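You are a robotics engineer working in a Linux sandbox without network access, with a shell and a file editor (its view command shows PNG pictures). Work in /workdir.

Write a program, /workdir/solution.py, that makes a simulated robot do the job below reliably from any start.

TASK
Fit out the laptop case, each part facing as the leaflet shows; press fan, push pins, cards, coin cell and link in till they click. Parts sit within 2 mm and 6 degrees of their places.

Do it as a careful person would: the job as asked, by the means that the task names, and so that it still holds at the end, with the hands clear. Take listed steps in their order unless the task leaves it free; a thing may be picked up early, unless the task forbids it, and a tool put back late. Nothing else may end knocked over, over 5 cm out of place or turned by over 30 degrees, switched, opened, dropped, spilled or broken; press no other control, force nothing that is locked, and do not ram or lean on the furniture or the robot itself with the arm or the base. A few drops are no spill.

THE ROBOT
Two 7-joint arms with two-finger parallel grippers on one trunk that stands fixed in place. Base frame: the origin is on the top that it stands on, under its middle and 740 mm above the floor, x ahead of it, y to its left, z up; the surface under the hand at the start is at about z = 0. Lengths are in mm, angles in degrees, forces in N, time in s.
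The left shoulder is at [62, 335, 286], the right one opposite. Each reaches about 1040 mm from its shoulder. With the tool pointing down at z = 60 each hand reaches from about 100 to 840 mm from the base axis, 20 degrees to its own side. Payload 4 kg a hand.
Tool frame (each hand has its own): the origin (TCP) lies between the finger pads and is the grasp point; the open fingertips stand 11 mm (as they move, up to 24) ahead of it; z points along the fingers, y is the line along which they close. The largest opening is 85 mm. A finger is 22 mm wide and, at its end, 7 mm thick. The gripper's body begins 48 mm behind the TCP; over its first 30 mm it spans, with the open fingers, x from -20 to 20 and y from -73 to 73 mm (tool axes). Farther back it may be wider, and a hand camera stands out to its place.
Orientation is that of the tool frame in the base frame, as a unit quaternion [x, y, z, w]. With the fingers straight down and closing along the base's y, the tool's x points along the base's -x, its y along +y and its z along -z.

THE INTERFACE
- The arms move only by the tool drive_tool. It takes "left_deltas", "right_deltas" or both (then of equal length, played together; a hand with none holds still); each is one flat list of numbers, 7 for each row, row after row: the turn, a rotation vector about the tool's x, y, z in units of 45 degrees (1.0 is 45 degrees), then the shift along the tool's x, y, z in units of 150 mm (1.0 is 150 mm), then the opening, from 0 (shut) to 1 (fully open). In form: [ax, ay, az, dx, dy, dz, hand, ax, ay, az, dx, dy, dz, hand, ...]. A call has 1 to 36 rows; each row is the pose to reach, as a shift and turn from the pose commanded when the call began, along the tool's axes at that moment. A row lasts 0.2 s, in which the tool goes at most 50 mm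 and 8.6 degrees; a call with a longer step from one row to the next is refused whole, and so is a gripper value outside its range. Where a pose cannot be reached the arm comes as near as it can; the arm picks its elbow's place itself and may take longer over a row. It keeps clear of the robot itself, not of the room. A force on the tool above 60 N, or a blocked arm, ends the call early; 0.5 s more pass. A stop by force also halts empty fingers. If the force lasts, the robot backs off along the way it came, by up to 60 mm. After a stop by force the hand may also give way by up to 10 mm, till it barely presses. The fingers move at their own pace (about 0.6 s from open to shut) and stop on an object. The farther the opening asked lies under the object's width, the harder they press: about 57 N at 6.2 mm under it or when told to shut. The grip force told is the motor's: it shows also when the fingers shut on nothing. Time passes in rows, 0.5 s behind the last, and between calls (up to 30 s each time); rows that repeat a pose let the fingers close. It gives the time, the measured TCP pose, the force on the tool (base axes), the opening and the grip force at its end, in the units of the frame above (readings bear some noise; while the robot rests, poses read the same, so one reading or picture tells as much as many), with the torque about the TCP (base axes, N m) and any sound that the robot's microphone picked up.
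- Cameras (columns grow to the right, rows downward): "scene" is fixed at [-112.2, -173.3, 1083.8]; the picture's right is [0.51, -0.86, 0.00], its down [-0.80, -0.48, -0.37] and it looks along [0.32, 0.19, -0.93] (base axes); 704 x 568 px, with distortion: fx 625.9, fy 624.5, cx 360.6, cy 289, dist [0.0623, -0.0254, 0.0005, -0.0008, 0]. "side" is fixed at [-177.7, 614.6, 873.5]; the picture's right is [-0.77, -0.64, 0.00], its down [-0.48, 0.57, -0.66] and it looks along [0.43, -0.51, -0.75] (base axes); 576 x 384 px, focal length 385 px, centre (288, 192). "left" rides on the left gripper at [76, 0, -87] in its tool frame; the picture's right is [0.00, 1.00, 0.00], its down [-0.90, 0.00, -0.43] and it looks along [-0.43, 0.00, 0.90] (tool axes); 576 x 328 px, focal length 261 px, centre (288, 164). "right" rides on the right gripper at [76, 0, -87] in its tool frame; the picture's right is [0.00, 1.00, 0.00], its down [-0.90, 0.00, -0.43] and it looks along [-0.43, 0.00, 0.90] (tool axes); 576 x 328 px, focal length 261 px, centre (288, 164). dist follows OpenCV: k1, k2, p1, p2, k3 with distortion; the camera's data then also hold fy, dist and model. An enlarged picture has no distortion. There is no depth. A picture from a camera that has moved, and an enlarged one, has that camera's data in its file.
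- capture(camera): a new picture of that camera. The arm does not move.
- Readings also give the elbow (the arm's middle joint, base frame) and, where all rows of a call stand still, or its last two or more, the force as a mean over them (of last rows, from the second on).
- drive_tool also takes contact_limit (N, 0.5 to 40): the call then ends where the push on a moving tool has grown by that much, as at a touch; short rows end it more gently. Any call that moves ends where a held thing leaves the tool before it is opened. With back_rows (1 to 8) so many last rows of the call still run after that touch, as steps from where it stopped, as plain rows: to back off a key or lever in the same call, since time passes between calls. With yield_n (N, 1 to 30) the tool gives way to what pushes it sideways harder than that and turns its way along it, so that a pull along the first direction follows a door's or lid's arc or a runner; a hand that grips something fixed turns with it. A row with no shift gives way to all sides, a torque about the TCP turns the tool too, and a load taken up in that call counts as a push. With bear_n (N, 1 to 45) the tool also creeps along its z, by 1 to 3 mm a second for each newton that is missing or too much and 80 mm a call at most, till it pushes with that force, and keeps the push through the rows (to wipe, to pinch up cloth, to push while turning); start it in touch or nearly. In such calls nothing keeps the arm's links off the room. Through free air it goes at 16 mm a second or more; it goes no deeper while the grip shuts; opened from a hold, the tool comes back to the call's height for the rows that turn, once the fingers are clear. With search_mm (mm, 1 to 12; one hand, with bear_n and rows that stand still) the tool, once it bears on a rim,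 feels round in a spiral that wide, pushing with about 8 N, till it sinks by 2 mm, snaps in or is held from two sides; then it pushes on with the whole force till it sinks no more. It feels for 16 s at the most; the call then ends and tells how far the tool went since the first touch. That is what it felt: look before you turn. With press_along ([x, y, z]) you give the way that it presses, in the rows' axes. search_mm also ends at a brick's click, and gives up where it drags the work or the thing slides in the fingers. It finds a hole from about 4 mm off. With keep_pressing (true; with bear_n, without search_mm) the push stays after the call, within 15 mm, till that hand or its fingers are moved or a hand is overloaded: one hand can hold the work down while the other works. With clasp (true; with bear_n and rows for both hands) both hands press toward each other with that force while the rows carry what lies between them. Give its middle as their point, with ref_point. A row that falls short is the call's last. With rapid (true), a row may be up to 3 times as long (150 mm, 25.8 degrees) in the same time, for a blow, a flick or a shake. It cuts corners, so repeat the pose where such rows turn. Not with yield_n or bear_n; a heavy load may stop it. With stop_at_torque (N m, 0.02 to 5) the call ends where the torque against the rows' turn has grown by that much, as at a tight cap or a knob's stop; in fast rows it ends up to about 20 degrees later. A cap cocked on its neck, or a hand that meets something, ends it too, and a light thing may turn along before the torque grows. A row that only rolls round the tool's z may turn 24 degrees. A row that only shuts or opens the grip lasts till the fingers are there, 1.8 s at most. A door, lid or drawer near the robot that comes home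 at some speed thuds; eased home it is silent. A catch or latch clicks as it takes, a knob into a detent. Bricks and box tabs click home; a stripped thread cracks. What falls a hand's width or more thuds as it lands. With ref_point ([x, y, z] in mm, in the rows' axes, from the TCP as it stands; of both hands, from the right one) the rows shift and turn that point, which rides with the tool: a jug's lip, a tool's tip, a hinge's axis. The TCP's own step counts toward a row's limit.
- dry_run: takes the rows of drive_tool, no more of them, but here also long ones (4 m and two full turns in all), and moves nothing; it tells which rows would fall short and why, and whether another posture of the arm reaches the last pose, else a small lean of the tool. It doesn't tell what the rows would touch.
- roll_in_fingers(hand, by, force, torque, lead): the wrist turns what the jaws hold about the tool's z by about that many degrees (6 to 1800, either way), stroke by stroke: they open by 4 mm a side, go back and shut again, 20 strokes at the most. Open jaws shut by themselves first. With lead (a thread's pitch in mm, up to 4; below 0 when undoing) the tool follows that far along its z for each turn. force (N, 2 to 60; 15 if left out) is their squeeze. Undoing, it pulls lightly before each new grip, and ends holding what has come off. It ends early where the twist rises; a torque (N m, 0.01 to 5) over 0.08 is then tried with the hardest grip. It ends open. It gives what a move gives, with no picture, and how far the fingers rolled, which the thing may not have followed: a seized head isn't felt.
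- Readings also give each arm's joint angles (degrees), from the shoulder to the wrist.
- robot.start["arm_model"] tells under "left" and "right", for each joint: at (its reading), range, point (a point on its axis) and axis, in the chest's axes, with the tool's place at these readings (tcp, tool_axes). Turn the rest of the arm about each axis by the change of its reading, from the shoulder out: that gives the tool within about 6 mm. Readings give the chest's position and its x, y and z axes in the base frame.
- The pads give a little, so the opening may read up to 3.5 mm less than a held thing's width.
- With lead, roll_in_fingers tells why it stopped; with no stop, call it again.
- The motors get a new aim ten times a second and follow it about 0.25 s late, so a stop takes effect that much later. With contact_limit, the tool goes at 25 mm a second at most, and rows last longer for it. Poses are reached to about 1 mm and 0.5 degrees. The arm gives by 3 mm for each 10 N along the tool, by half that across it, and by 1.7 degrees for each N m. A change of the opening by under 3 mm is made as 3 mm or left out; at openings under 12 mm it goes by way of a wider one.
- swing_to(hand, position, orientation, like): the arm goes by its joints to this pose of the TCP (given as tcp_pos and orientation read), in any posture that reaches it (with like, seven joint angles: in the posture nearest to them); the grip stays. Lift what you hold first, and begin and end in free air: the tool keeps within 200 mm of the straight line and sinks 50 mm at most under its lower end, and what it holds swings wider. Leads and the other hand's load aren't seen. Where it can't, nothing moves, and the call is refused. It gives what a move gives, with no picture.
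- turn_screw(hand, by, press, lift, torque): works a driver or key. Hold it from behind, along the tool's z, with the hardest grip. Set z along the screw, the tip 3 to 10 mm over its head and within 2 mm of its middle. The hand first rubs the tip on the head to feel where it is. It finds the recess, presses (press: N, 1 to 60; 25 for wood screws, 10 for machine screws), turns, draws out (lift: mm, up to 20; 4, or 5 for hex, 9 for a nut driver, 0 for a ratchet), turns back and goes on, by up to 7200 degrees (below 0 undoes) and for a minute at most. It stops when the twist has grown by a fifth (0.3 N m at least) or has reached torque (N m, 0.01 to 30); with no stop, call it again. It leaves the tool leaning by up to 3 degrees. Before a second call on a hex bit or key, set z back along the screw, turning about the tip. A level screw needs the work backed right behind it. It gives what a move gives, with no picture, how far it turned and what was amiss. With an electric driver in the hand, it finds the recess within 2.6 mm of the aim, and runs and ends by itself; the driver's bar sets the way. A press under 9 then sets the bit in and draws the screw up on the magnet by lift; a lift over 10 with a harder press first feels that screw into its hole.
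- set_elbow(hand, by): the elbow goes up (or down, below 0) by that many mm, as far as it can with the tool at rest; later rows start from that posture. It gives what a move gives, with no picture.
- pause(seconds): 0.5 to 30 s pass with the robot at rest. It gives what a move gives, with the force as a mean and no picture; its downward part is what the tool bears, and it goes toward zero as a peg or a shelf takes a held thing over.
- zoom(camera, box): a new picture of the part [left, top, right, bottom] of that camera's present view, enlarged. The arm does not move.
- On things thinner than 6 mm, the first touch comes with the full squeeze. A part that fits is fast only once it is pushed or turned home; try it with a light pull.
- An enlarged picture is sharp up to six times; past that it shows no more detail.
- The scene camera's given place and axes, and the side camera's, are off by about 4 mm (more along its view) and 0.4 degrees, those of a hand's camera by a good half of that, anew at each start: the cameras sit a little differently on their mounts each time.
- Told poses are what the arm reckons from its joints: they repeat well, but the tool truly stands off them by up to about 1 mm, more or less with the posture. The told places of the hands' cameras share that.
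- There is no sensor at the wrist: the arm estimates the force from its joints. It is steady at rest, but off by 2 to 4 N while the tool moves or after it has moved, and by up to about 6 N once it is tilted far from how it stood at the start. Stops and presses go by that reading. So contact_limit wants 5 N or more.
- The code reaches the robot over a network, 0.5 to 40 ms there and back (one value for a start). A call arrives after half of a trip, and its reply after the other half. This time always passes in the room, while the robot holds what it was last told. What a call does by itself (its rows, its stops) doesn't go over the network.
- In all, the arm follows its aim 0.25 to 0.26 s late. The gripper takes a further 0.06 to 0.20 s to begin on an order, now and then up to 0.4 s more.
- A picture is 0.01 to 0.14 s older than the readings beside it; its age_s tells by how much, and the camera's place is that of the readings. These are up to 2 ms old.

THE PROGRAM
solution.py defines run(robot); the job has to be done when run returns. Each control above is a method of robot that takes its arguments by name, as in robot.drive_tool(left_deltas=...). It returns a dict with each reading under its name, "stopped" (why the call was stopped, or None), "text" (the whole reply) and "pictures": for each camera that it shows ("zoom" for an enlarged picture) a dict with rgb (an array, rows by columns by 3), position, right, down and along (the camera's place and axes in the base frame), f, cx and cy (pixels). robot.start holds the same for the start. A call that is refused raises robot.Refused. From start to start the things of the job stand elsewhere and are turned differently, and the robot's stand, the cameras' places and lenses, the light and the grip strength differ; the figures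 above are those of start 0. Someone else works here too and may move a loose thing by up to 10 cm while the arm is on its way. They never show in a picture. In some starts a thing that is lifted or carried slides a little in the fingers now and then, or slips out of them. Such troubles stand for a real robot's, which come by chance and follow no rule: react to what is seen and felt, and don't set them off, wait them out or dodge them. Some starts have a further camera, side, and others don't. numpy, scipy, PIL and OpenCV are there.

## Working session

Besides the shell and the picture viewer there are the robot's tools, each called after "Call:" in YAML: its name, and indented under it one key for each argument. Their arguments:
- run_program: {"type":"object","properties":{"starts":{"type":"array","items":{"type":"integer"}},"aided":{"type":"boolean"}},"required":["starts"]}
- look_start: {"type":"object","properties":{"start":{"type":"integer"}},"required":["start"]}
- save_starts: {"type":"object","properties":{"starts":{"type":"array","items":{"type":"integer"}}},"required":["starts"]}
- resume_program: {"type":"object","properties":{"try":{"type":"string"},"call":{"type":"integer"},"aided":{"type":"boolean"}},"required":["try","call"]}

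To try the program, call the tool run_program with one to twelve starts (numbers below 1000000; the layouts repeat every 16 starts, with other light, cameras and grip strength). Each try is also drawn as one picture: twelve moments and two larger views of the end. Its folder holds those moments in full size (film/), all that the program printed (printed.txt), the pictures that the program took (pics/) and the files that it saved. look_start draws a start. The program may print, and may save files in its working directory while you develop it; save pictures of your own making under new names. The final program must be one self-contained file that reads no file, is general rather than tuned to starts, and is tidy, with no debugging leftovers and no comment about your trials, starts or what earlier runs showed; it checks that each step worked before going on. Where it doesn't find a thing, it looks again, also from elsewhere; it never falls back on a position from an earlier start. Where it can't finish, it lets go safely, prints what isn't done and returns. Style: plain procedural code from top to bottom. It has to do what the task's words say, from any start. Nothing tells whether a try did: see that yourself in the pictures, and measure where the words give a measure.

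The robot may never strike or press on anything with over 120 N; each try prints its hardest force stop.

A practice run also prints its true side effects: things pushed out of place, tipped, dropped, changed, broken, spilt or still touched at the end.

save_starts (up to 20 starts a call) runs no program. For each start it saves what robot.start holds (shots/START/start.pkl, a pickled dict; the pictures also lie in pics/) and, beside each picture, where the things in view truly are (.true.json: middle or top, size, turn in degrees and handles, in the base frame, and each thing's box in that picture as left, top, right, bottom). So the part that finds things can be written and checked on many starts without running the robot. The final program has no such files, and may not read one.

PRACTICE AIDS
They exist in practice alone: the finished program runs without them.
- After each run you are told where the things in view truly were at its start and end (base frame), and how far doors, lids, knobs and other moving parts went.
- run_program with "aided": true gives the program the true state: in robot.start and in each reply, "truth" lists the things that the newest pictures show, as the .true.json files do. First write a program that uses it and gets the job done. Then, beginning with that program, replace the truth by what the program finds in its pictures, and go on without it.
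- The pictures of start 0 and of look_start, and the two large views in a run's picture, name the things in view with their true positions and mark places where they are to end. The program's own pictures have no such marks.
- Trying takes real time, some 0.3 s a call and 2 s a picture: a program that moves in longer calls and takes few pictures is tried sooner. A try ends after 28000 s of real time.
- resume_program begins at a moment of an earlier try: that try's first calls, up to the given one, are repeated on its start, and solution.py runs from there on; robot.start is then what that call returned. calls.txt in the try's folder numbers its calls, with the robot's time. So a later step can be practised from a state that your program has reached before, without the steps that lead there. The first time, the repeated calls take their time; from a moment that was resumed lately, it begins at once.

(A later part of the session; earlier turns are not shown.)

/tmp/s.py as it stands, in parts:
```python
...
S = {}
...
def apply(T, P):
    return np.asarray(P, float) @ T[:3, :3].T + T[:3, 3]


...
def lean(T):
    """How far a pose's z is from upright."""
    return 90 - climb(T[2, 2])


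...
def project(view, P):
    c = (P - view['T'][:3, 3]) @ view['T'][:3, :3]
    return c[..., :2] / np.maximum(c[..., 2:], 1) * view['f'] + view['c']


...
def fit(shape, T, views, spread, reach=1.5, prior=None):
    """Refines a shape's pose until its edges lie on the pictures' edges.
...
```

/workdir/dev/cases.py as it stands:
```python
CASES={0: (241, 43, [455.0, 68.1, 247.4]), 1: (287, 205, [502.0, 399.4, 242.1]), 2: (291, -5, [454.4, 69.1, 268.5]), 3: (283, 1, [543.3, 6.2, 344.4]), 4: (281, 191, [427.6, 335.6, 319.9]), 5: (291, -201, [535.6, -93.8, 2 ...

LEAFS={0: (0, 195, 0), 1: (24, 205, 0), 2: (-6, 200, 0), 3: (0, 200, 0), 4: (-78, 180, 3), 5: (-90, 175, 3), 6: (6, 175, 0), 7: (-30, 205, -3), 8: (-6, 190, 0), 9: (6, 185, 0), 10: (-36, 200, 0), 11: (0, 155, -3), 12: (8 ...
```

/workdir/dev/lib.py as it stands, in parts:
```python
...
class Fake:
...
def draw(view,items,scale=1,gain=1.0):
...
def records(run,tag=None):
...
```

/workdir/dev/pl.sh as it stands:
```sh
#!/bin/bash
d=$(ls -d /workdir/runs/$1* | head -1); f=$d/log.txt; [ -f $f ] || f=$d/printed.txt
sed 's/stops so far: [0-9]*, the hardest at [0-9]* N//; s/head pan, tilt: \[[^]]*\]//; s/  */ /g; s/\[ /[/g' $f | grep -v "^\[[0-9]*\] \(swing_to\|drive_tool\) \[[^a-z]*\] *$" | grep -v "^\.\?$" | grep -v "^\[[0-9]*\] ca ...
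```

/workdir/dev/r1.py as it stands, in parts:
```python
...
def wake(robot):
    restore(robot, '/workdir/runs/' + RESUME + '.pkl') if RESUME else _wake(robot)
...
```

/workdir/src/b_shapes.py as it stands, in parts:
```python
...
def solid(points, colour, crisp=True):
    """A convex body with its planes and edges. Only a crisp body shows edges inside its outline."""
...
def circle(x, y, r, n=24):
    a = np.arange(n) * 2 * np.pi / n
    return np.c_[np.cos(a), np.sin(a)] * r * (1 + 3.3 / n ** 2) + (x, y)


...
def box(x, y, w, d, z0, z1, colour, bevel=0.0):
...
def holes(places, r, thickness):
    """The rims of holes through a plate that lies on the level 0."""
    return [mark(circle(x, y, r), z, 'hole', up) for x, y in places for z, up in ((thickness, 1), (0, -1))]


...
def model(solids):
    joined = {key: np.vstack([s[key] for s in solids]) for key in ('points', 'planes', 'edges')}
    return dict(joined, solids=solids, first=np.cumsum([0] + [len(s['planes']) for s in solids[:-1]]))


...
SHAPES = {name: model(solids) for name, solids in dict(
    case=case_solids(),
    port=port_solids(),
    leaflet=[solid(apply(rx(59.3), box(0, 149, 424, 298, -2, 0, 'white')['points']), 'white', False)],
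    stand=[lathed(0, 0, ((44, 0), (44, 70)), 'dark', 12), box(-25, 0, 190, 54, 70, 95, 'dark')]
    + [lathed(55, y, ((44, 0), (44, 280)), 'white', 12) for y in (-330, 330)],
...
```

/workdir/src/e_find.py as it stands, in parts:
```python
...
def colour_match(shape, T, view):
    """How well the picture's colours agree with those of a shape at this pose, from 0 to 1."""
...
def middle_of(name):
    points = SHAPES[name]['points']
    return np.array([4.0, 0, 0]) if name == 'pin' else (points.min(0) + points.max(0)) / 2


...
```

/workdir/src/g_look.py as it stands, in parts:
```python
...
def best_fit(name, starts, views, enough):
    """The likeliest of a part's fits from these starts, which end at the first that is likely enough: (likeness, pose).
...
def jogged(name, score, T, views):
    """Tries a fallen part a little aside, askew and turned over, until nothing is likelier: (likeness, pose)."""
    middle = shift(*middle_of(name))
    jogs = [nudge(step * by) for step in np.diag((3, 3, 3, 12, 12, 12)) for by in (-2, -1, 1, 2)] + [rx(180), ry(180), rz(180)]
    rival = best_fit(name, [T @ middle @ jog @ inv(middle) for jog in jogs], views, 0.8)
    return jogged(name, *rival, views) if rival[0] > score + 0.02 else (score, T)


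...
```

Call:
run_program:
  starts: [6,200]
  aided: true

```text
start 6: the program ran to its end; ended at 3880 s after 1679 calls; force stops 0; side effects: none; picture: runs/041_start6/film.png
truly, at the start (base frame, mm): blue touchpad board middle [491.0, -192.0, 15.0], turned -91.0 degrees; long battery pack middle [415.0, 454.0, 16.0], turned -94.0 degrees; laptop speaker middle [226.0, 559.0, 18.0], turned -94.0 degrees; lid hinge middle [243.0, 408.0, 18.0], turned -94.0 degrees; laptop speaker middle [222.0, 503.0, 18.0], turned -94.0 degrees; lid hinge middle [189.0, 411.0, 18.0], turned -94.0 degrees; copper heat sink middle [330.0, 504.0, 16.0], turned -94.0 degrees; green port board middle [465.0, -326.0, 17.0], turned -91.0 degrees; cooling fan middle [322.0, 384.0, 18.0], turned -94.0 degrees; push pin middle [464.0, -415.0, 6.0], turned -111.0 degrees; push pin middle [231.0, -288.0, 12.0], turned -165.0 degrees; green memory module middle [422.0, -183.0, 15.0], turned -91.0 degrees; green memory module middle [358.0, -182.0, 15.0], turned 89.0 degrees; red storage card middle [296.0, -186.0, 15.0], turned -91.0 degrees; coin cell middle [369.0, -338.0, 15.0], turned -91.0 degrees; radio card middle [370.0, -276.0, 15.0], turned -91.0 degrees
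truly, at the end (base frame, mm): blue touchpad board middle [92.0, 122.0, 7.0], turned 40.0 degrees; long battery pack middle [219.0, 93.0, 18.0], turned -90.0 degrees; laptop speaker middle [220.0, 234.0, 16.0], turned -90.0 degrees; lid hinge middle [377.0, 222.0, 16.0], turned -90.0 degrees; laptop speaker middle [219.0, -34.0, 16.0], turned -90.0 degrees; lid hinge middle [85.0, 149.0, 5.0], turned -141.0 degrees; copper heat sink middle [345.0, 195.0, 17.0], turned -90.0 degrees; green port board middle [313.0, -25.0, 17.0], turned -90.0 degrees; cooling fan middle [303.0, 224.0, 16.0], turned -90.0 degrees; push pin middle [322.0, 158.0, 21.0], turned -170.0 degrees; push pin middle [368.0, 158.0, 21.0], turned -106.0 degrees; green memory module middle [359.0, 82.0, 17.0], turned -90.0 degrees; green memory module middle [313.0, 82.0, 17.0], turned -90.0 degrees; red storage card middle [273.0, 92.0, 17.0], turned -90.0 degrees; coin cell middle [279.0, 162.0, 17.0], turned -90.0 degrees; radio card middle [324.0, -18.0, 19.0], turned -90.0 degrees
all parts are in

start 200: the program ran to its end; ended at 3210 s after 1455 calls; force stops 0; side effects: none; picture: runs/041_start200/film.png
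truly, at the start (base frame, mm): blue touchpad board middle [411.0, -555.0, 15.0], turned -111.0 degrees; long battery pack middle [430.0, 159.0, 16.0], turned -98.0 degrees; laptop speaker middle [250.0, 279.0, 18.0], turned -98.0 degrees; lid hinge middle [255.0, 127.0, 18.0], turned -98.0 degrees; laptop speaker middle [241.0, 224.0, 18.0], turned -98.0 degrees; lid hinge middle [201.0, 135.0, 18.0], turned -98.0 degrees; copper heat sink middle [357.0, 247.0, 16.0], turned -89.0 degrees; green port board middle [342.0, -671.0, 17.0], turned -111.0 degrees; cooling fan middle [332.0, 97.0, 18.0], turned -98.0 degrees; push pin middle [576.0, -640.0, 6.0], turned -122.0 degrees; push pin middle [174.0, -648.0, 12.0], turned 98.0 degrees; green memory module middle [350.0, -522.0, 15.0], turned -111.0 degrees; green memory module middle [290.0, -499.0, 15.0], turned 69.0 degrees; red storage card middle [230.0, -483.0, 15.0], turned -111.0 degrees; coin cell middle [247.0, -650.0, 15.0], turned -111.0 degrees; radio card middle [270.0, -592.0, 15.0], turned -111.0 degrees
truly, at the end (base frame, mm): blue touchpad board middle [220.0, -200.0, 13.0], turned 90.0 degrees; long battery pack middle [219.0, -206.0, 18.0], turned -90.0 degrees; laptop speaker middle [220.0, -334.0, 16.0], turned 90.0 degrees; lid hinge middle [377.0, -78.0, 16.0], turned -90.0 degrees; laptop speaker middle [220.0, -66.0, 16.0], turned -90.0 degrees; lid hinge middle [377.0, -322.0, 16.0], turned -90.0 degrees; copper heat sink middle [346.0, -105.0, 17.0], turned -90.0 degrees; green port board middle [313.0, -325.0, 17.0], turned -90.0 degrees; cooling fan middle [303.0, -76.0, 16.0], turned -90.0 degrees; push pin middle [368.0, -142.0, 21.0], turned 105.0 degrees; push pin middle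 [322.0, -142.0, 21.0], turned -73.0 degrees; green memory module middle [359.0, -218.0, 17.0], turned -90.0 degrees; green memory module middle [313.0, -218.0, 17.0], turned -90.0 degrees; red storage card middle [273.0, -208.0, 17.0], turned -90.0 degrees; coin cell middle [279.0, -138.0, 17.0], turned -90.0 degrees; radio card middle [324.0, -318.0, 19.0], turned -89.0 degrees
all parts are in
```

```bash
cd /workdir; for s in 6 200; do echo "#### $s"; bash dev/pl.sh 041_start$s 170 | grep -E "======|locate|DROP|failed|GAVE|stage|Error" | sed 's/np.float64//g; s/np.False_/F/; s/np.True_/T/; s/array//; s/rise 0.0 spread 8.0//' | awk '/======/{h=$0;n=0;p=0;next} /DROP/{if(!p){print h;p=1}} p{n++; if(n<14)print}'; done
```

```text
#### 6
[126] ====== 0 speaker
[202] DROP flipped
[211] failed: practice flip
[227] locate 5 speaker 0.85 [225. 559. 13.7] yaw -94 lean 0.2 moved 1 
[264] ====== 1 speaker
[300] DROP flipped
[316] failed: practice flip
[344] locate 15 speaker 0.7 [63.6 -97.5 9.7] yaw -26 lean 179.3 moved 1 TRUE(64,-98,5 yaw 154 tilt 180 z[0, 9])
[344] PLAN left tilt 15 cost 64.91 (7, 0, F)  ('stage', ([158., -140.]), 93)
[388] locate 17 speaker 0.4 [81.1 -140.8 -16.6] yaw 88 lean 31.3 moved 77 TRUE(85,-140,5 yaw 89 tilt 180 z[0, 9])
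[460] locate 20 speaker 0.73 [83.6 -140.1 9.3] yaw -91 lean 179.3 moved 0 TRUE(85,-140,5 yaw 89 tilt 180 z[0, 9])
[460] PLAN left tilt 36 cost 38.85 (7, -1, F) rise 0.16 spread 8.0 ('stage', ([86., 100.]), 66)
[514] locate 22 speaker 0.91 [86.7 102.1 0.5] yaw -44 lean 0.1 moved 2 TRUE(87,103,5 yaw -44 tilt 0 z[0, 9])
[536] ====== 2 hinge
[585] DROP flipped
[595] failed: practice flip
[614] locate 32 hinge 0.78 [237.7 407.7 14. ] yaw -94 lean 3.1 moved 3 TRUE(243,408,18 yaw -94 tilt 0 z[13, 22])
[614] PLAN left tilt 15 cost 13.32 (0, 0)  ('stage', ([110., -92.]), 0)
[642] locate 34 hinge 0.64 [110.1 -91.3 1.5] yaw -135 lean 2.0 moved 1 TRUE(114,-94,5 yaw -134 tilt 0 z[0, 9])
[1350] ====== 5 touchpad
[1395] DROP flipped
[1408] failed: practice flip
[1437] locate 83 touchpad 0.73 [87.7 -118.6 3.6] yaw -44 lean 178.7 moved 1 TRUE(89,-119,2 yaw -44 tilt 180 z[0, 3])
[1445] locate 85 touchpad 0.82 [88.3 -118.8 3.7] yaw -44 lean 179.8 moved 1 TRUE(89,-119,2 yaw -44 tilt 180 z[0, 3])
[1445] PLAN left tilt 36 cost 34.6 (13, -2, F) rise 1.26 spread 8.0 ('stage', ([86., 124.]), 60)
[1499] locate 87 touchpad 0.8 [93.7 118.6 4.2] yaw 40 lean 13.2 moved 10 TRUE(94,119,6 yaw 40 tilt 14 z[0, 12])
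[1526] locate 89 touchpad 0.94 [92.9 119.2 5.1] yaw -140 lean 14.1 moved 1 TRUE(94,119,6 yaw 40 tilt 14 z[0, 12])
[1526] PLAN left tilt 14 cost 17.74 (8, 0, T)  ('stage', ([86., -116.]), 0)
[1536] pick failed grip 23.88 (19.4, 19.5, 0.1, [-1.1, 0.8, 4.0])
[1536] failed: the grip did not take
[1547] locate 91 touchpad 0.86 [91.6 120.9 5. ] yaw -140 lean 14.3 moved 2 TRUE(93,121,6 yaw 40 tilt 14 z[0, 13])
[1547] PLAN left tilt 14 cost 21.77 (8, 0, T)  ('stage', ([86., -116.]), 0)
[1566] pick failed grip 23.88 (19.4, 17.9, 0.3, [0.1, 2.2, 9.8])
[2218] ====== 6 fan
[2263] DROP flipped
[2272] failed: practice flip
[2283] locate 140 fan 0.73 [589.8 389.5 9.7] yaw -90 lean 179.6 moved 3 TRUE(590,389,5 yaw -90 tilt 180 z[0, 9])
[2283] PLAN left tilt 36 cost 38.3 (17, 1, F) rise 1.13 spread 8.0 ('stage', ([590., 508.]), 66)
[2339] locate 142 fan 0.84 [589.4 508.9 0.6] yaw 1 lean 0.3 moved 1 TRUE(589,509,5 yaw 1 tilt 0 z[0, 9])
[2580] ====== 10 memory
[2758] DROP flipped
[2771] failed: practice flip
[2789] locate 181 memory 0.93 [421.4 -183.9 13.7] yaw -91 lean 0.7 moved 2 TRUE(422,-183,15 yaw -91 tilt 0 z[13, 17])
[3011] ====== 12 coin
[3016] DROP cannot flip
[3025] locate 199 coin 0.93 [368.2 -337.2 13.6] yaw -91 lean 1.0 moved 2 TRUE(369,-338,15 yaw -91 tilt 0 z[13, 16])
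[3061] ====== 13 storage
[3133] DROP flipped
[3151] failed: practice flip
[3151] failed: there is no second view
[3161] locate 209 storage 0.81 [612.1 -237.3 -0.7] yaw 0 lean 1.3 moved 4 TRUE(613,-235,2 yaw 0 tilt 0 z[0, 4])
[3209] ====== 14 link
[3254] DROP flipped
[3267] failed: practice flip
[3267] failed: there is no second view
[3281] locate 219 link 0.84 [609.6 -190.2 6.7] yaw -135 lean 179.3 moved 2 
[3305] locate 221 link 0.78 [611.4 -190.6 5.8] yaw -135 lean 179.4 moved 2 
[3305] PLAN right tilt 36 cost 44.67 (5, -1, F)  ('stage', ([590., -284.]), 73)
[3351] locate 223 link 0.87 [585.7 -284.7 0.1] yaw 0 lean 2.3 moved 4 
[3397] ====== 15 radio
[3512] DROP flipped
[3527] failed: practice flip
[3538] locate 237 radio 0.78 [584.5 -236. 3.5] yaw -90 lean 179.7 moved 1 TRUE(586,-235,2 yaw -90 tilt 180 z[0, 4])
[3547] locate 239 radio 0.72 [585.2 -234.5 4.6] yaw -90 lean 179.5 moved 2 TRUE(586,-235,2 yaw -90 tilt 180 z[0, 4])
[3547] PLAN right tilt 36 cost 61.31 (10, 0, F) rise 2.73 spread 8.0 ('stage', ([590., -308.]), 84)
[3598] locate 241 radio 0.6 [600.1 -307.5 16.7] yaw 89 lean 88.5 moved 10 TRUE(603,-308,11 yaw 0 tilt 90 z[0, 22])
[3630] locate 243 radio 0.68 [601.7 -308.4 10.6] yaw -168 lean 89.3 moved 2 TRUE(603,-308,11 yaw 0 tilt 90 z[0, 22])
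[3672] locate 245 radio 0.51 [599.3 -308.4 10.5] yaw -133 lean 89.8 moved 2 TRUE(603,-308,11 yaw 0 tilt 90 z[0, 22])
[3672] PLAN right tilt 15 cost 18.94 (10, 0, F)  ('stage', ([590., -212.]), 39)
[3743] locate 247 radio 0.81 [590.1 -213.6 0.2] yaw -136 lean 0.6 moved 2 TRUE(590,-212,2 yaw -136 tilt 0 z[0, 4])
#### 200
[134] ====== 0 speaker
[213] DROP flipped
[235] failed: practice flip
[246] locate 5 speaker 0.89 [241.2 223.9 13.2] yaw -98 lean 0.5 moved 0 
[280] ====== 1 speaker
[354] DROP flipped
[368] failed: practice flip
[383] locate 23 speaker 0.71 [62.7 -440. 9.7] yaw -110 lean 179.1 moved 3 TRUE(63,-440,5 yaw 70 tilt 180 z[0, 9])
[383] PLAN right tilt 36 cost 41.43 (7, -1, F) rise 0.26 spread 8.0 ('stage', ([62., -540.]), 66)
[428] locate 25 speaker 0.94 [65.6 -537.8 0.4] yaw 134 lean 0.4 moved 4 TRUE(64,-539,5 yaw -46 tilt 0 z[0, 9])
[428] PLAN right tilt 30 cost 14.51 (0, 0)  ('stage', ([86., -156.]), 0)
[444] failed: stopped on the way
[467] locate 28 speaker 0.8 [214.7 -225.7 14. ] yaw -128 lean 3.5 moved 1 TRUE(214,-226,17 yaw 52 tilt 3 z[11, 23])
[490] ====== 2 hinge
[553] DROP flipped
[575] failed: practice flip
[601] locate 38 hinge 0.54 [98.1 -82.4 10.3] yaw 14 lean 177.7 moved 5 TRUE(97,-87,5 yaw 14 tilt 179 z[0, 9])
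[601] PLAN left tilt 36 cost 49.76 (6, -1, F) rise 1.57 spread 8.0 ('stage', ([110., -180.]), 72)
[668] locate 40 hinge 0.45 [113.5 -175. -0. ] yaw 9 lean 3.8 moved 6 TRUE(77,-229,5 yaw 13 tilt 0 z[0, 9])
[749] locate 43 hinge 0.52 [69.3 -247.5 2.1] yaw 14 lean 2.8 moved 2 TRUE(68,-244,5 yaw 14 tilt 0 z[0, 9])
[804] locate 45 hinge 0.53 [69.2 -248.9 1.5] yaw 13 lean 5.1 moved 0 TRUE(68,-244,5 yaw 14 tilt 0 z[0, 9])
[804] PLAN right tilt 36 cost 15.46 (0, 0)  ('stage', ([110., -180.]), 0)
[870] locate 47 hinge 0.71 [110.9 -179.7 3.5] yaw -45 lean 2.5 moved 1 TRUE(113,-178,5 yaw -44 tilt 0 z[0, 9])
[881] failed: stopped on the way
[905] locate 50 hinge 0.72 [208.7 -161.5 16.1] yaw -61 lean 17.3 moved 1 TRUE(212,-159,17 yaw -61 tilt 17 z[10, 25])
[917] locate 52 hinge 0.61 [209.3 -160.1 17.9] yaw -62 lean 17.3 moved 2 TRUE(212,-159,17 yaw -61 tilt 17 z[10, 25])
[976] ====== 3 hinge
[1225] DROP flipped
[1250] failed: practice flip
[1276] locate 78 hinge 0.68 [91.4 -90.1 1.7] yaw 44 lean 1.0 moved 2 TRUE(87,-87,5 yaw 44 tilt 0 z[0, 9])
[1320] failed: the part cannot be lined up
[1348] locate 82 hinge 0.65 [110.6 -203.5 1.1] yaw 136 lean 0.9 moved 1 TRUE(107,-206,5 yaw 135 tilt 0 z[0, 9])
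[1401] failed: the part cannot be lined up
[1429] locate 86 hinge 0.65 [111.5 -202.8 2. ] yaw 135 lean 1.0 moved 2 TRUE(108,-206,5 yaw 134 tilt 0 z[0, 9])
[1550] ====== 5 touchpad
[1606] DROP flipped
[1616] failed: practice flip
[1628] locate 109 touchpad 0.84 [564.3 -519.7 3.8] yaw -135 lean 179.9 moved 1 TRUE(564,-520,2 yaw 46 tilt 180 z[0, 3])
[1628] PLAN right tilt 36 cost 34.0 (13, -2, F) rise 1.02 spread 8.0 ('stage', ([86., -132.]), 60)
[1679] locate 111 touchpad 0.77 [88.3 -134. 0.9] yaw -46 lean 0.3 moved 3 TRUE(88,-134,2 yaw 134 tilt 0 z[0, 3])
[1702] ====== 6 fan
[1761] DROP flipped
[1785] failed: practice flip
[1812] locate 123 fan 0.8 [91.8 -109.5 9.1] yaw -180 lean 179.9 moved 3 TRUE(91,-109,5 yaw -180 tilt 180 z[0, 9])
[1830] locate 125 fan 0.8 [92. -108.9 9.9] yaw -180 lean 179.6 moved 1 TRUE(91,-109,5 yaw -180 tilt 180 z[0, 9])
[1830] PLAN left tilt 36 cost 38.25 (17, 1, F) rise 1.08 spread 8.0 ('stage', ([86., 108.]), 66)
[1885] locate 127 fan 0.78 [88.4 109.3 -0.2] yaw -134 lean 1.2 moved 3 TRUE(88,110,5 yaw -134 tilt 0 z[0, 9])
[1894] failed: stopped on the way up
[1898] locate 129 fan 0.75 [88.7 109.2 0. ] yaw -134 lean 0.7 moved 0 TRUE(89,110,5 yaw -134 tilt 0 z[0, 9])
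[2302] ====== 10 memory
[2359] DROP flipped
[2368] failed: practice flip
[2393] locate 180 memory 0.68 [63. -132.8 4.4] yaw 135 lean 179.0 moved 2 TRUE(61,-132,2 yaw 135 tilt 180 z[0, 4])
[2393] PLAN left tilt 36 cost 38.82 (10, 1, F) rise 0.29 spread 8.0 ('stage', ([86., 108.]), 67)
[2474] locate 182 memory 0.79 [83.5 104.5 0.7] yaw -135 lean 0.8 moved 4 TRUE(84,105,2 yaw -135 tilt 0 z[0, 4])
[2482] pick failed grip 30 (27.5, 27.2, 0.1, [0.5, 0.6, 9.0])
[2482] failed: the grip did not take
[2494] locate 184 memory 0.86 [85.5 103.8 0.3] yaw -135 lean 1.2 moved 2 TRUE(84,104,2 yaw -135 tilt 0 z[0, 4])
[2610] ====== 12 coin
[2620] DROP cannot flip
[2636] locate 200 coin 0.95 [246.8 -650.6 12.8] yaw -112 lean 1.9 moved 1 TRUE(247,-650,15 yaw -111 tilt 0 z[13, 16])
[2674] ====== 13 storage
[2682] DROP cannot flip
[2697] locate 207 storage 0.78 [229.5 -482.1 12.8] yaw -111 lean 0.0 moved 4 TRUE(230,-483,15 yaw -111 tilt 0 z[13, 17])
[2736] ====== 14 link
[2780] DROP flipped
[2790] failed: practice flip
[2802] locate 217 link 0.8 [538.5 -495.7 5.9] yaw -136 lean 178.6 moved 0 
[2814] locate 219 link 0.71 [540.8 -493.8 5.7] yaw -136 lean 179.1 moved 3 
[2814] PLAN right tilt 36 cost 44.87 (5, -1, F)  ('stage', ([494., -588.]), 73)
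[2868] locate 221 link 0.89 [492.7 -589.5 0. ] yaw 180 lean 2.8 moved 2 
[2934] ====== 15 radio
[3019] DROP flipped
[3028] failed: practice flip
[3041] locate 235 radio 0.76 [539.4 -495.6 3.3] yaw -5 lean 179.6 moved 2 TRUE(539,-497,2 yaw -5 tilt 180 z[0, 4])
[3041] PLAN right tilt 36 cost 49.72 (7, 0, F) rise 0.6 spread 8.0 ('stage', ([422., -420.]), 78)
[3089] locate 237 radio 0.85 [422.6 -419.3 -0.4] yaw 180 lean 2.1 moved 1 TRUE(422,-420,2 yaw 180 tilt 0 z[0, 4])
```

```bash
cd /workdir; f(){ bash dev/pl.sh $1 175 | sed 's/np.float64//g; s/np.False_/F/; s/np.True_/T/; s/array//; s/rise 0.0 spread 8.0//' | awk -F'[][]' -v a=$2 -v b=$3 '$2+0>=a && $2+0<=b'; }; f 041_start6 640 1000; echo; f 041_start6 1566 1800; echo; f 041_start200 430 470; f 041_start200 600 760; f 041_start200 870 890;  f 041_start200 1280 1325; f 041_start200 1885 1896
```

```text
[642] locate 34 hinge 0.64 [110.1 -91.3 1.5] yaw -135 lean 2.0 moved 1 TRUE(114,-94,5 yaw -134 tilt 0 z[0, 9])
[642] PLAN left tilt 8 cost 2.54 (0, 0) rise 0.05 spread 8.0 
[675] lower short -0.02 lat [0.05 -0. ] F [-0.2, 3.4, 2.4] False
[678] picked 40.0 16.3
[685] inhand 35 hinge [-0.1 0.02 0.33 -2.25 -0.28 0.18] [0.73]
[686] inhand 37 hinge [-0.01 0.06 0.1 -0.27 -0.13 0.19] [0.72]
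[689] lower short -0.57 lat [-0.01 -0.07] F [0.6, 1.4, 2.7] False
[697] CHECK 41 [0.94 0.53 1.93] [0.93 0.65] TRUE(377,222,16 yaw -90 tilt 0 z[11, 20])
[697] ====== 3 hinge
[726] RIVAL hinge 0.6 -> 0.65 [-0.1 7. 0.8 -0.2 -11.4 -179.6]
[726] RIVAL hinge 0.52 -> 0.65 [-0.5 -0.2 1.4 12.8 3.5 2. ]
[726] locate 43 hinge 0.67 [88.6 145.7 10.4] yaw -145 lean 172.7 moved 2 TRUE(85,150,5 yaw -144 tilt 179 z[0, 9])
[763] locate 45 hinge 0.46 [86.3 145.4 9.3] yaw -144 lean 170.5 moved 2 TRUE(85,150,5 yaw -144 tilt 179 z[0, 9])
[809] changes 46 0.030
[809] seek hinge 0.56(86,146,10)
[838] RIVAL hinge 0.51 -> 0.56 [-0.6 3.2 3.3 -4.5 -1.3 -177.2]
[838] RIVAL hinge 0.53 -> 0.58 [-0.2 7.1 1. -1.4 8.6 -179.5]
[838] locate 48 hinge 0.63 [88.6 145.5 9.3] yaw -144 lean 173.5 moved 3 TRUE(85,150,5 yaw -144 tilt 179 z[0, 9])
[876] RIVAL hinge 0.37 -> 0.4 [0.5 6.8 -1.2 4.9 -8.3 -178.7]
[876] locate 50 hinge 0.45 [86.8 144.9 8.4] yaw -144 lean 177.1 moved 2 TRUE(85,150,5 yaw -144 tilt 179 z[0, 9])
[921] changes 51 0.031
[921] seek hinge 0.41(85,146,22)
[927] changes 52 0.004
[927] seek hinge 0.41(85,146,22) 0.35(319,168,7)
[930] changes 53 0.054
[930] seek hinge 0.41(85,146,22) 0.35(319,168,7) 0.54(328,341,27)
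[944] RIVAL hinge 0.39 -> 0.42 [-5.7 7. 0.1 -0.1 -0.7 -179.9]
[944] RIVAL hinge 0.34 -> 0.39 [0.8 9.7 -1.9 -0.7 13.1 -179.4]
[944] locate 55 hinge 0.54 [329.2 341.9 27.5] yaw 176 lean 49.9 moved 1 TRUE(377,222,16 yaw -90 tilt 0 z[11, 20])
[983] RIVAL hinge 0.36 -> 0.5 [11. -0.6 0. -8. 0.4 -0.2]
[983] RIVAL hinge 0.34 -> 0.51 [15.7 -0.1 -0.4 -0.1 2.6 -0.6]
[983] locate 57 hinge 0.64 [321.7 369.6 24.9] yaw -4 lean 168.3 moved 29 TRUE(377,222,16 yaw -90 tilt 0 z[11, 20])
[983] failed impossible

[1566] pick failed grip 23.88 (19.4, 17.9, 0.3, [0.1, 2.2, 9.8])
[1566] failed: the grip did not take
[1579] locate 93 touchpad 0.84 [91.2 121.1 5.2] yaw -140 lean 14.4 moved 0 TRUE(93,121,6 yaw 40 tilt 14 z[0, 13])
[1579] PLAN left tilt 14 cost 19.1 (8, 1, T)  ('stage', ([86., -116.]), 0)
[1589] lower short 0.56 lat [0. -0.01] F [-2.3, 2.4, 2.4] False
[1592] pick failed grip 23.88 (19.4, 20.0, 0.2, [-1.1, 1.1, 2.8])
[1592] failed: the grip did not take
[1605] locate 95 touchpad 0.89 [90.6 121.7 4.8] yaw -140 lean 14.5 moved 1 TRUE(92,122,7 yaw 40 tilt 15 z[0, 13])
[1631] locate 97 touchpad 0.96 [90.6 122.1 5.2] yaw -140 lean 15.4 moved 0 TRUE(92,122,7 yaw 40 tilt 15 z[0, 13])
[1659] locate 99 touchpad 0.11 [63.5 -297.7 -2.7] yaw 64 lean 143.7 moved 58 TRUE(92,122,7 yaw 40 tilt 15 z[0, 13])
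[1679] refused left [-63.7 4. 10.2 99. -20.5 83.6 72.4] -> [-121. -9. 0. 99. -9. 99. 120.] [251. 593. 345.] [-2. 526. 399.] other [-29.1 -15.9 0.8 92.1 0.3 103.7 -0.1]
[1740] seek touchpad 0.58(93,122,0)
[1740] seek touchpad 0.58(93,122,0) 0.80(275,94,10) 0.80(344,31,11) 0.75(412,509,10) 0.74(223,-39,10)
[1766] RIVAL touchpad 0.32 -> 0.4 [-0.3 14.5 1.5 -14.4 0. -0. ]
[1766] locate 101 touchpad 0.46 [276.1 89.2 11.9] yaw 90 lean 174.5 moved 5 TRUE(92,122,7 yaw 40 tilt 15 z[0, 13])
[1800] locate 103 touchpad 0.58 [338.4 30.4 5.4] yaw -180 lean 167.3 moved 6 TRUE(92,122,7 yaw 40 tilt 15 z[0, 13])
[1800] failed impossible

[433] lower short 0.22 lat [-0.12 -0.5 ] F [-2.7, -1.3, 1.1] False
[436] picked 22.0 18.3
[444] swing_to [213.32 -222.67 62.45] [-0.9, -0.2, 1.0] stopped (right hand): the held thing left the tool; the commanded pose is now the measured one
[444] failed: stopped on the way
[450] changes 26 0.027
[450] seek speaker 0.98(213,-226,12)
[467] locate 28 speaker 0.8 [214.7 -225.7 14. ] yaw -128 lean 3.5 moved 1 TRUE(214,-226,17 yaw 52 tilt 3 z[11, 23])
[467] PLAN left tilt 4 cost 0.66 (0, 0)  
[601] RIVAL hinge 0.37 -> 0.5 [0.7 8.1 0.2 -2.8 12.1 -178.8]
[601] RIVAL hinge 0.45 -> 0.49 [0.7 8. -2.1 -5.6 -2.7 -178.1]
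[601] locate 38 hinge 0.54 [98.1 -82.4 10.3] yaw 14 lean 177.7 moved 5 TRUE(97,-87,5 yaw 14 tilt 179 z[0, 9])
[601] PLAN left tilt 36 cost 49.76 (6, -1, F) rise 1.57 spread 8.0 ('stage', ([110., -180.]), 72)
[631] lower short 0.06 lat [0.32 -0.1 ] F [1.9, -0.8, 0.1] False
[634] picked 16.0 16.0
[650] lower short 1.41 lat [0.39 -0.47] F [2.7, 0.9, 4.1] False
[668] RIVAL hinge 0.07 -> 0.15 [-0.4 7.9 3. -0.4 11.9 -2.4]
[668] RIVAL hinge 0.08 -> 0.19 [0.1 7.4 2. -3.4 -0.5 1.4]
[668] RIVAL hinge 0.08 -> 0.19 [-1.1 7.6 3. -3.7 -2.8 1.3]
[668] RIVAL hinge 0.11 -> 0.24 [1.2 6.8 -1.5 -6. -6.6 5.6]
[668] RIVAL hinge 0.14 -> 0.25 [2.1 3.5 -2.5 -5.1 -0.1 -0.5]
[668] locate 40 hinge 0.45 [113.5 -175. -0. ] yaw 9 lean 3.8 moved 6 TRUE(77,-229,5 yaw 13 tilt 0 z[0, 9])
[719] changes 41 0.036
[719] seek hinge 0.81(196,132,0) 0.85(68,-248,10)
[749] locate 43 hinge 0.52 [69.3 -247.5 2.1] yaw 14 lean 2.8 moved 2 TRUE(68,-244,5 yaw 14 tilt 0 z[0, 9])
[870] locate 47 hinge 0.71 [110.9 -179.7 3.5] yaw -45 lean 2.5 moved 1 TRUE(113,-178,5 yaw -44 tilt 0 z[0, 9])
[870] PLAN left tilt 8 cost 1.36 (0, 0) rise 0.05 spread 8.0 
[874] lower short -0.17 lat [-0.41 0.17] F [1.7, 0.0, 0.4] False
[877] picked 40.0 18.5
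[881] swing_to [259.32 -143.02 57.26] [2.4, 0.7, -1.1] stopped (left hand): the held thing left the tool; the commanded pose is now the measured one
[881] failed: stopped on the way
[1306] lower short 0.17 lat [0.44 0.49] F [1.2, -0.6, 0.6] False
[1309] picked 40.0 19.0
[1320] inhand 79 hinge [0.06 1.98 0.92 -6.42 -0.24 0.09] [0.76]
[1320] failed: the part cannot be lined up
[1885] locate 127 fan 0.78 [88.4 109.3 -0.2] yaw -134 lean 1.2 moved 3 TRUE(88,110,5 yaw -134 tilt 0 z[0, 9])
[1885] PLAN right tilt 0 cost 0.26 (0, 0)  
[1890] lower short 0.23 lat [-0.18 -0.11] F [-1.8, -1.9, 3.4] False
[1892] picked 52.0 18.0
[1894] drive_tool [88.57 109.75 58.97] [-2.2, -4.4, 1.3] stopped in row 3 (right hand): the held thing left the tool; the commanded pose is now the measured one
[1894] failed: stopped on the way up
```

```bash
cd /workdir; cat > dev/v32.py <<'E'
exec(open('/workdir/dev/lib.py').read())
wake(Fake(0)); ims=[]
for spec in sys.argv[1:]:
  run,ns=spec.split(':'); ns=[int(n) for n in ns.split(',')]
  for r in records(run,['locate']):
    if r['n'] not in ns: continue
    S['white']=r['white']; V=r['views']; name=r['name']; s,U=jogged(name,*best_fit(name,[r['r'][1]],V,1),V)
    print(run,r['n'],round(r['r'][0],2),round(s,2),apply(U,middle_of(name)),round(lean(U),1),fit(SHAPES[name],U,V,[1e-3]*6,.3)[1],np.array([colour_match(SHAPES[name],U,v) for v in V]))
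    for v in V:
        uv=project(v,apply(U,SHAPES[name]['points'])); k=min(380/np.ptp(uv[:,0]),260/np.ptp(uv[:,1]))
        im=draw(v,[(SHAPES[name],U)],k,gain=min(2,200/np.percentile(v['rgb'],97))); c=((uv.min(0)+uv.max(0))/2*k).astype(int); im=np.pad(im,((300,300),(300,300),(0,0))); ims.append(im[c[1]+150:c[1]+450,c[0]+80:c[0]+520])
ims+=[np.zeros_like(ims[0])]*(-len(ims)%4)
cv2.imwrite('/tmp/a.png',np.vstack([np.hstack(ims[i:i+4]) for i in range(0,len(ims),4)])[...,::-1])
E
python3 dev/v32.py 041_start6:43,45,50,34 041_start200:38,43,47,78
```

```text
041_start6 34 0.64 0.64 [112.87 -94.14   5.38] 1.8 [0.69 0.66] [0.96 0.95]
041_start6 43 0.67 0.67 [ 85.93 149.26   6.37] 172.4 [0.75 0.83] [1. 1.]
041_start6 45 0.46 0.45 [ 84.54 148.01   4.42] 169.7 [0.61 0.5 ] [0.9  0.93]
041_start6 50 0.45 0.42 [ 83.86 147.66   4.11] 178.9 [0.51 0.58] [0.84 0.92]
041_start200 38 0.54 0.58 [ 99.14 -86.46   6.15] 177.8 [0.76 0.68] [0.99 0.9 ]
041_start200 43 0.52 0.53 [  68.35 -243.45    6.24] 2.4 [0.61 0.65] [0.87 0.83]
041_start200 47 0.71 0.71 [ 113.87 -176.83    7.7 ] 2.5 [0.81 0.65] [0.99 0.95]
041_start200 78 0.68 0.68 [ 88.65 -87.27   6.23] 1.1 [0.66 0.8 ] [0.95 0.89]
```

View /tmp/a.png

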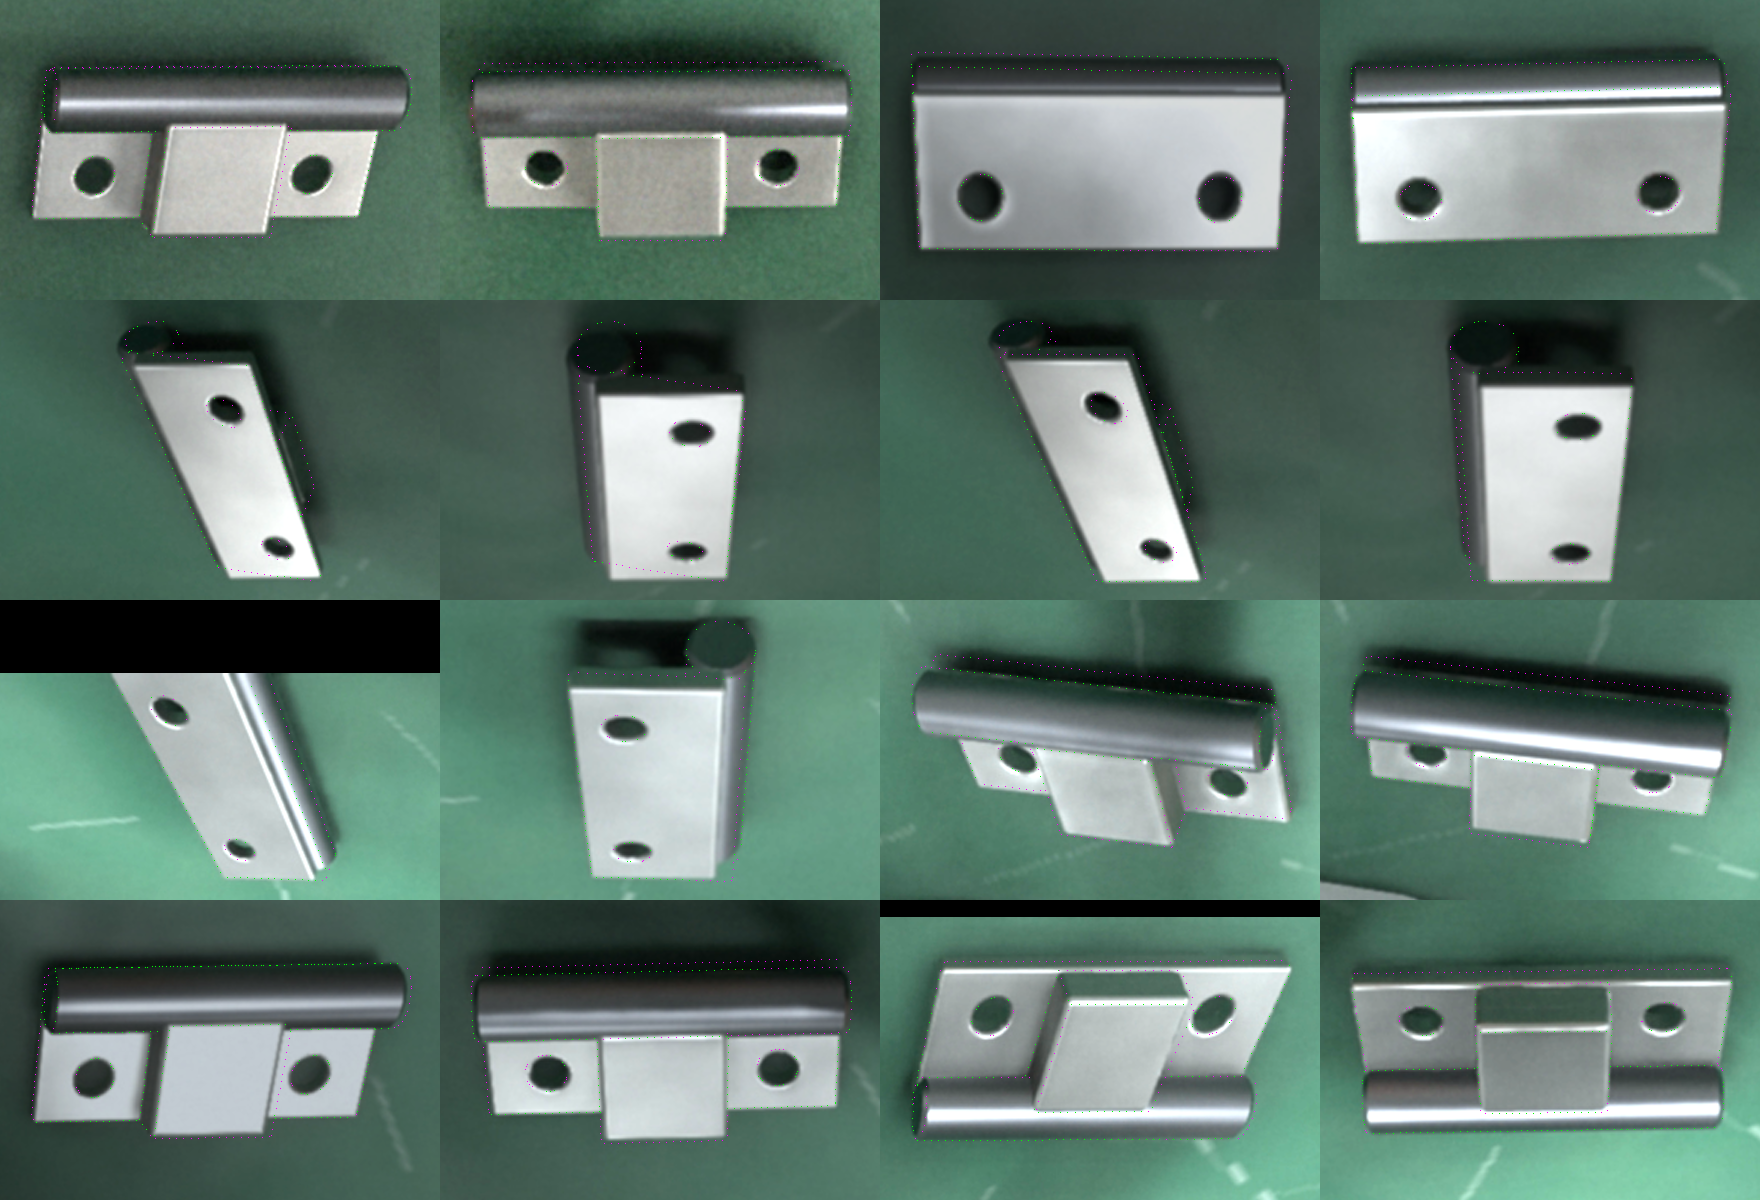

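```bash
cd /workdir; cat > dev/v33.py <<'E'
exec(open('/workdir/dev/lib.py').read())
wake(Fake(0))
def build(p):
    return model([box(0,(p['y0']+p['y1'])/2,p['w'],p['y1']-p['y0'],0,p['t'],'metal',0.3), box(0,(p['b0']+p['b1'])/2,p['bw'],p['b1']-p['b0'],p['t'],p['bt'],'metal'),
      solid([(x,y,z) for x in (-p['l']/2,p['l']/2) for y,z in circle(p['cy'],p['cz'],p['r'])],'dark')]+holes([(-13,0),(13,0)],p['hr'],p['t']))
p=dict(y0=-5.4,y1=10.2,w=39.6,t=2,b0=-5.35,b1=7.75,bw=13.9,bt=8.6,l=39.8,cy=9.85,cz=5,r=3.5,hr=2.35)
R=[]
for run,ns in (('041_start6',(32,34,43,45,48,50)),('041_start200',(38,43,45,47,50,52,78,82,86)),('040_start202',(37,41,44,50,64,70)),('040_start6',(54,56))):
    for r in records(run,['locate']):
        if r['n'] in ns and r['name']=='hinge':
            S['white']=r['white']; SHAPES['hinge']=build(p); V=[dict(v,blockers=v['blockers'][:1]) for v in r['views']]
            U=jogged('hinge',*best_fit('hinge',[r['r'][1]],V,1),V)[1]
            R+=[[v,fit(SHAPES['hinge'],U,[v],(1,1,1,2,2,2),1)[0]] for v in V]
def score(p,keep=False):
    sh=build(p); out=[]
    for r in R:
        T,s=fit(sh,r[1],[r[0]],(1,1,1,2,2,2),.5); out.append(s[0])
        if keep: r[1]=T
    return np.mean(out)
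best=score(p,True); print(len(R),best)
for step in (.4,.2,.2,.1):
    for k in p:
        for sg in (1,-1):
            n=0
            while True:
                q=dict(p,**{k:p[k]+sg*step}); s=score(q)
                if s>best+.0005: p,best=q,s; n+=1
                else: break
            if n: break
    best=score(p,True); print(step,round(best,3),{k:round(v,2) for k,v in p.items()},flush=True)
E
timeout 570 python3 dev/v33.py
```

```text
46 0.7847509565560714
0.4 0.816 {'y0': -5.0, 'y1': 10.2, 'w': 39.6, 't': 2.4, 'b0': -4.95, 'b1': 7.75, 'bw': 13.5, 'bt': 8.2, 'l': 39.4, 'cy': 9.85, 'cz': 5, 'r': 3.5, 'hr': 2.35}
0.2 0.831 {'y0': -5.0, 'y1': 10.4, 'w': 39.6, 't': 2.0, 'b0': -5.15, 'b1': 7.75, 'bw': 13.5, 'bt': 8.0, 'l': 39.4, 'cy': 9.85, 'cz': 5, 'r': 3.5, 'hr': 2.35}
0.2 0.832 {'y0': -5.0, 'y1': 10.4, 'w': 39.4, 't': 2.0, 'b0': -5.15, 'b1': 7.75, 'bw': 13.5, 'bt': 8.0, 'l': 39.4, 'cy': 9.85, 'cz': 5, 'r': 3.5, 'hr': 2.35}
0.1 0.837 {'y0': -5.0, 'y1': 10.4, 'w': 39.4, 't': 1.9, 'b0': -5.15, 'b1': 7.65, 'bw': 13.5, 'bt': 8.0, 'l': 39.2, 'cy': 9.85, 'cz': 5, 'r': 3.5, 'hr': 2.35}
```

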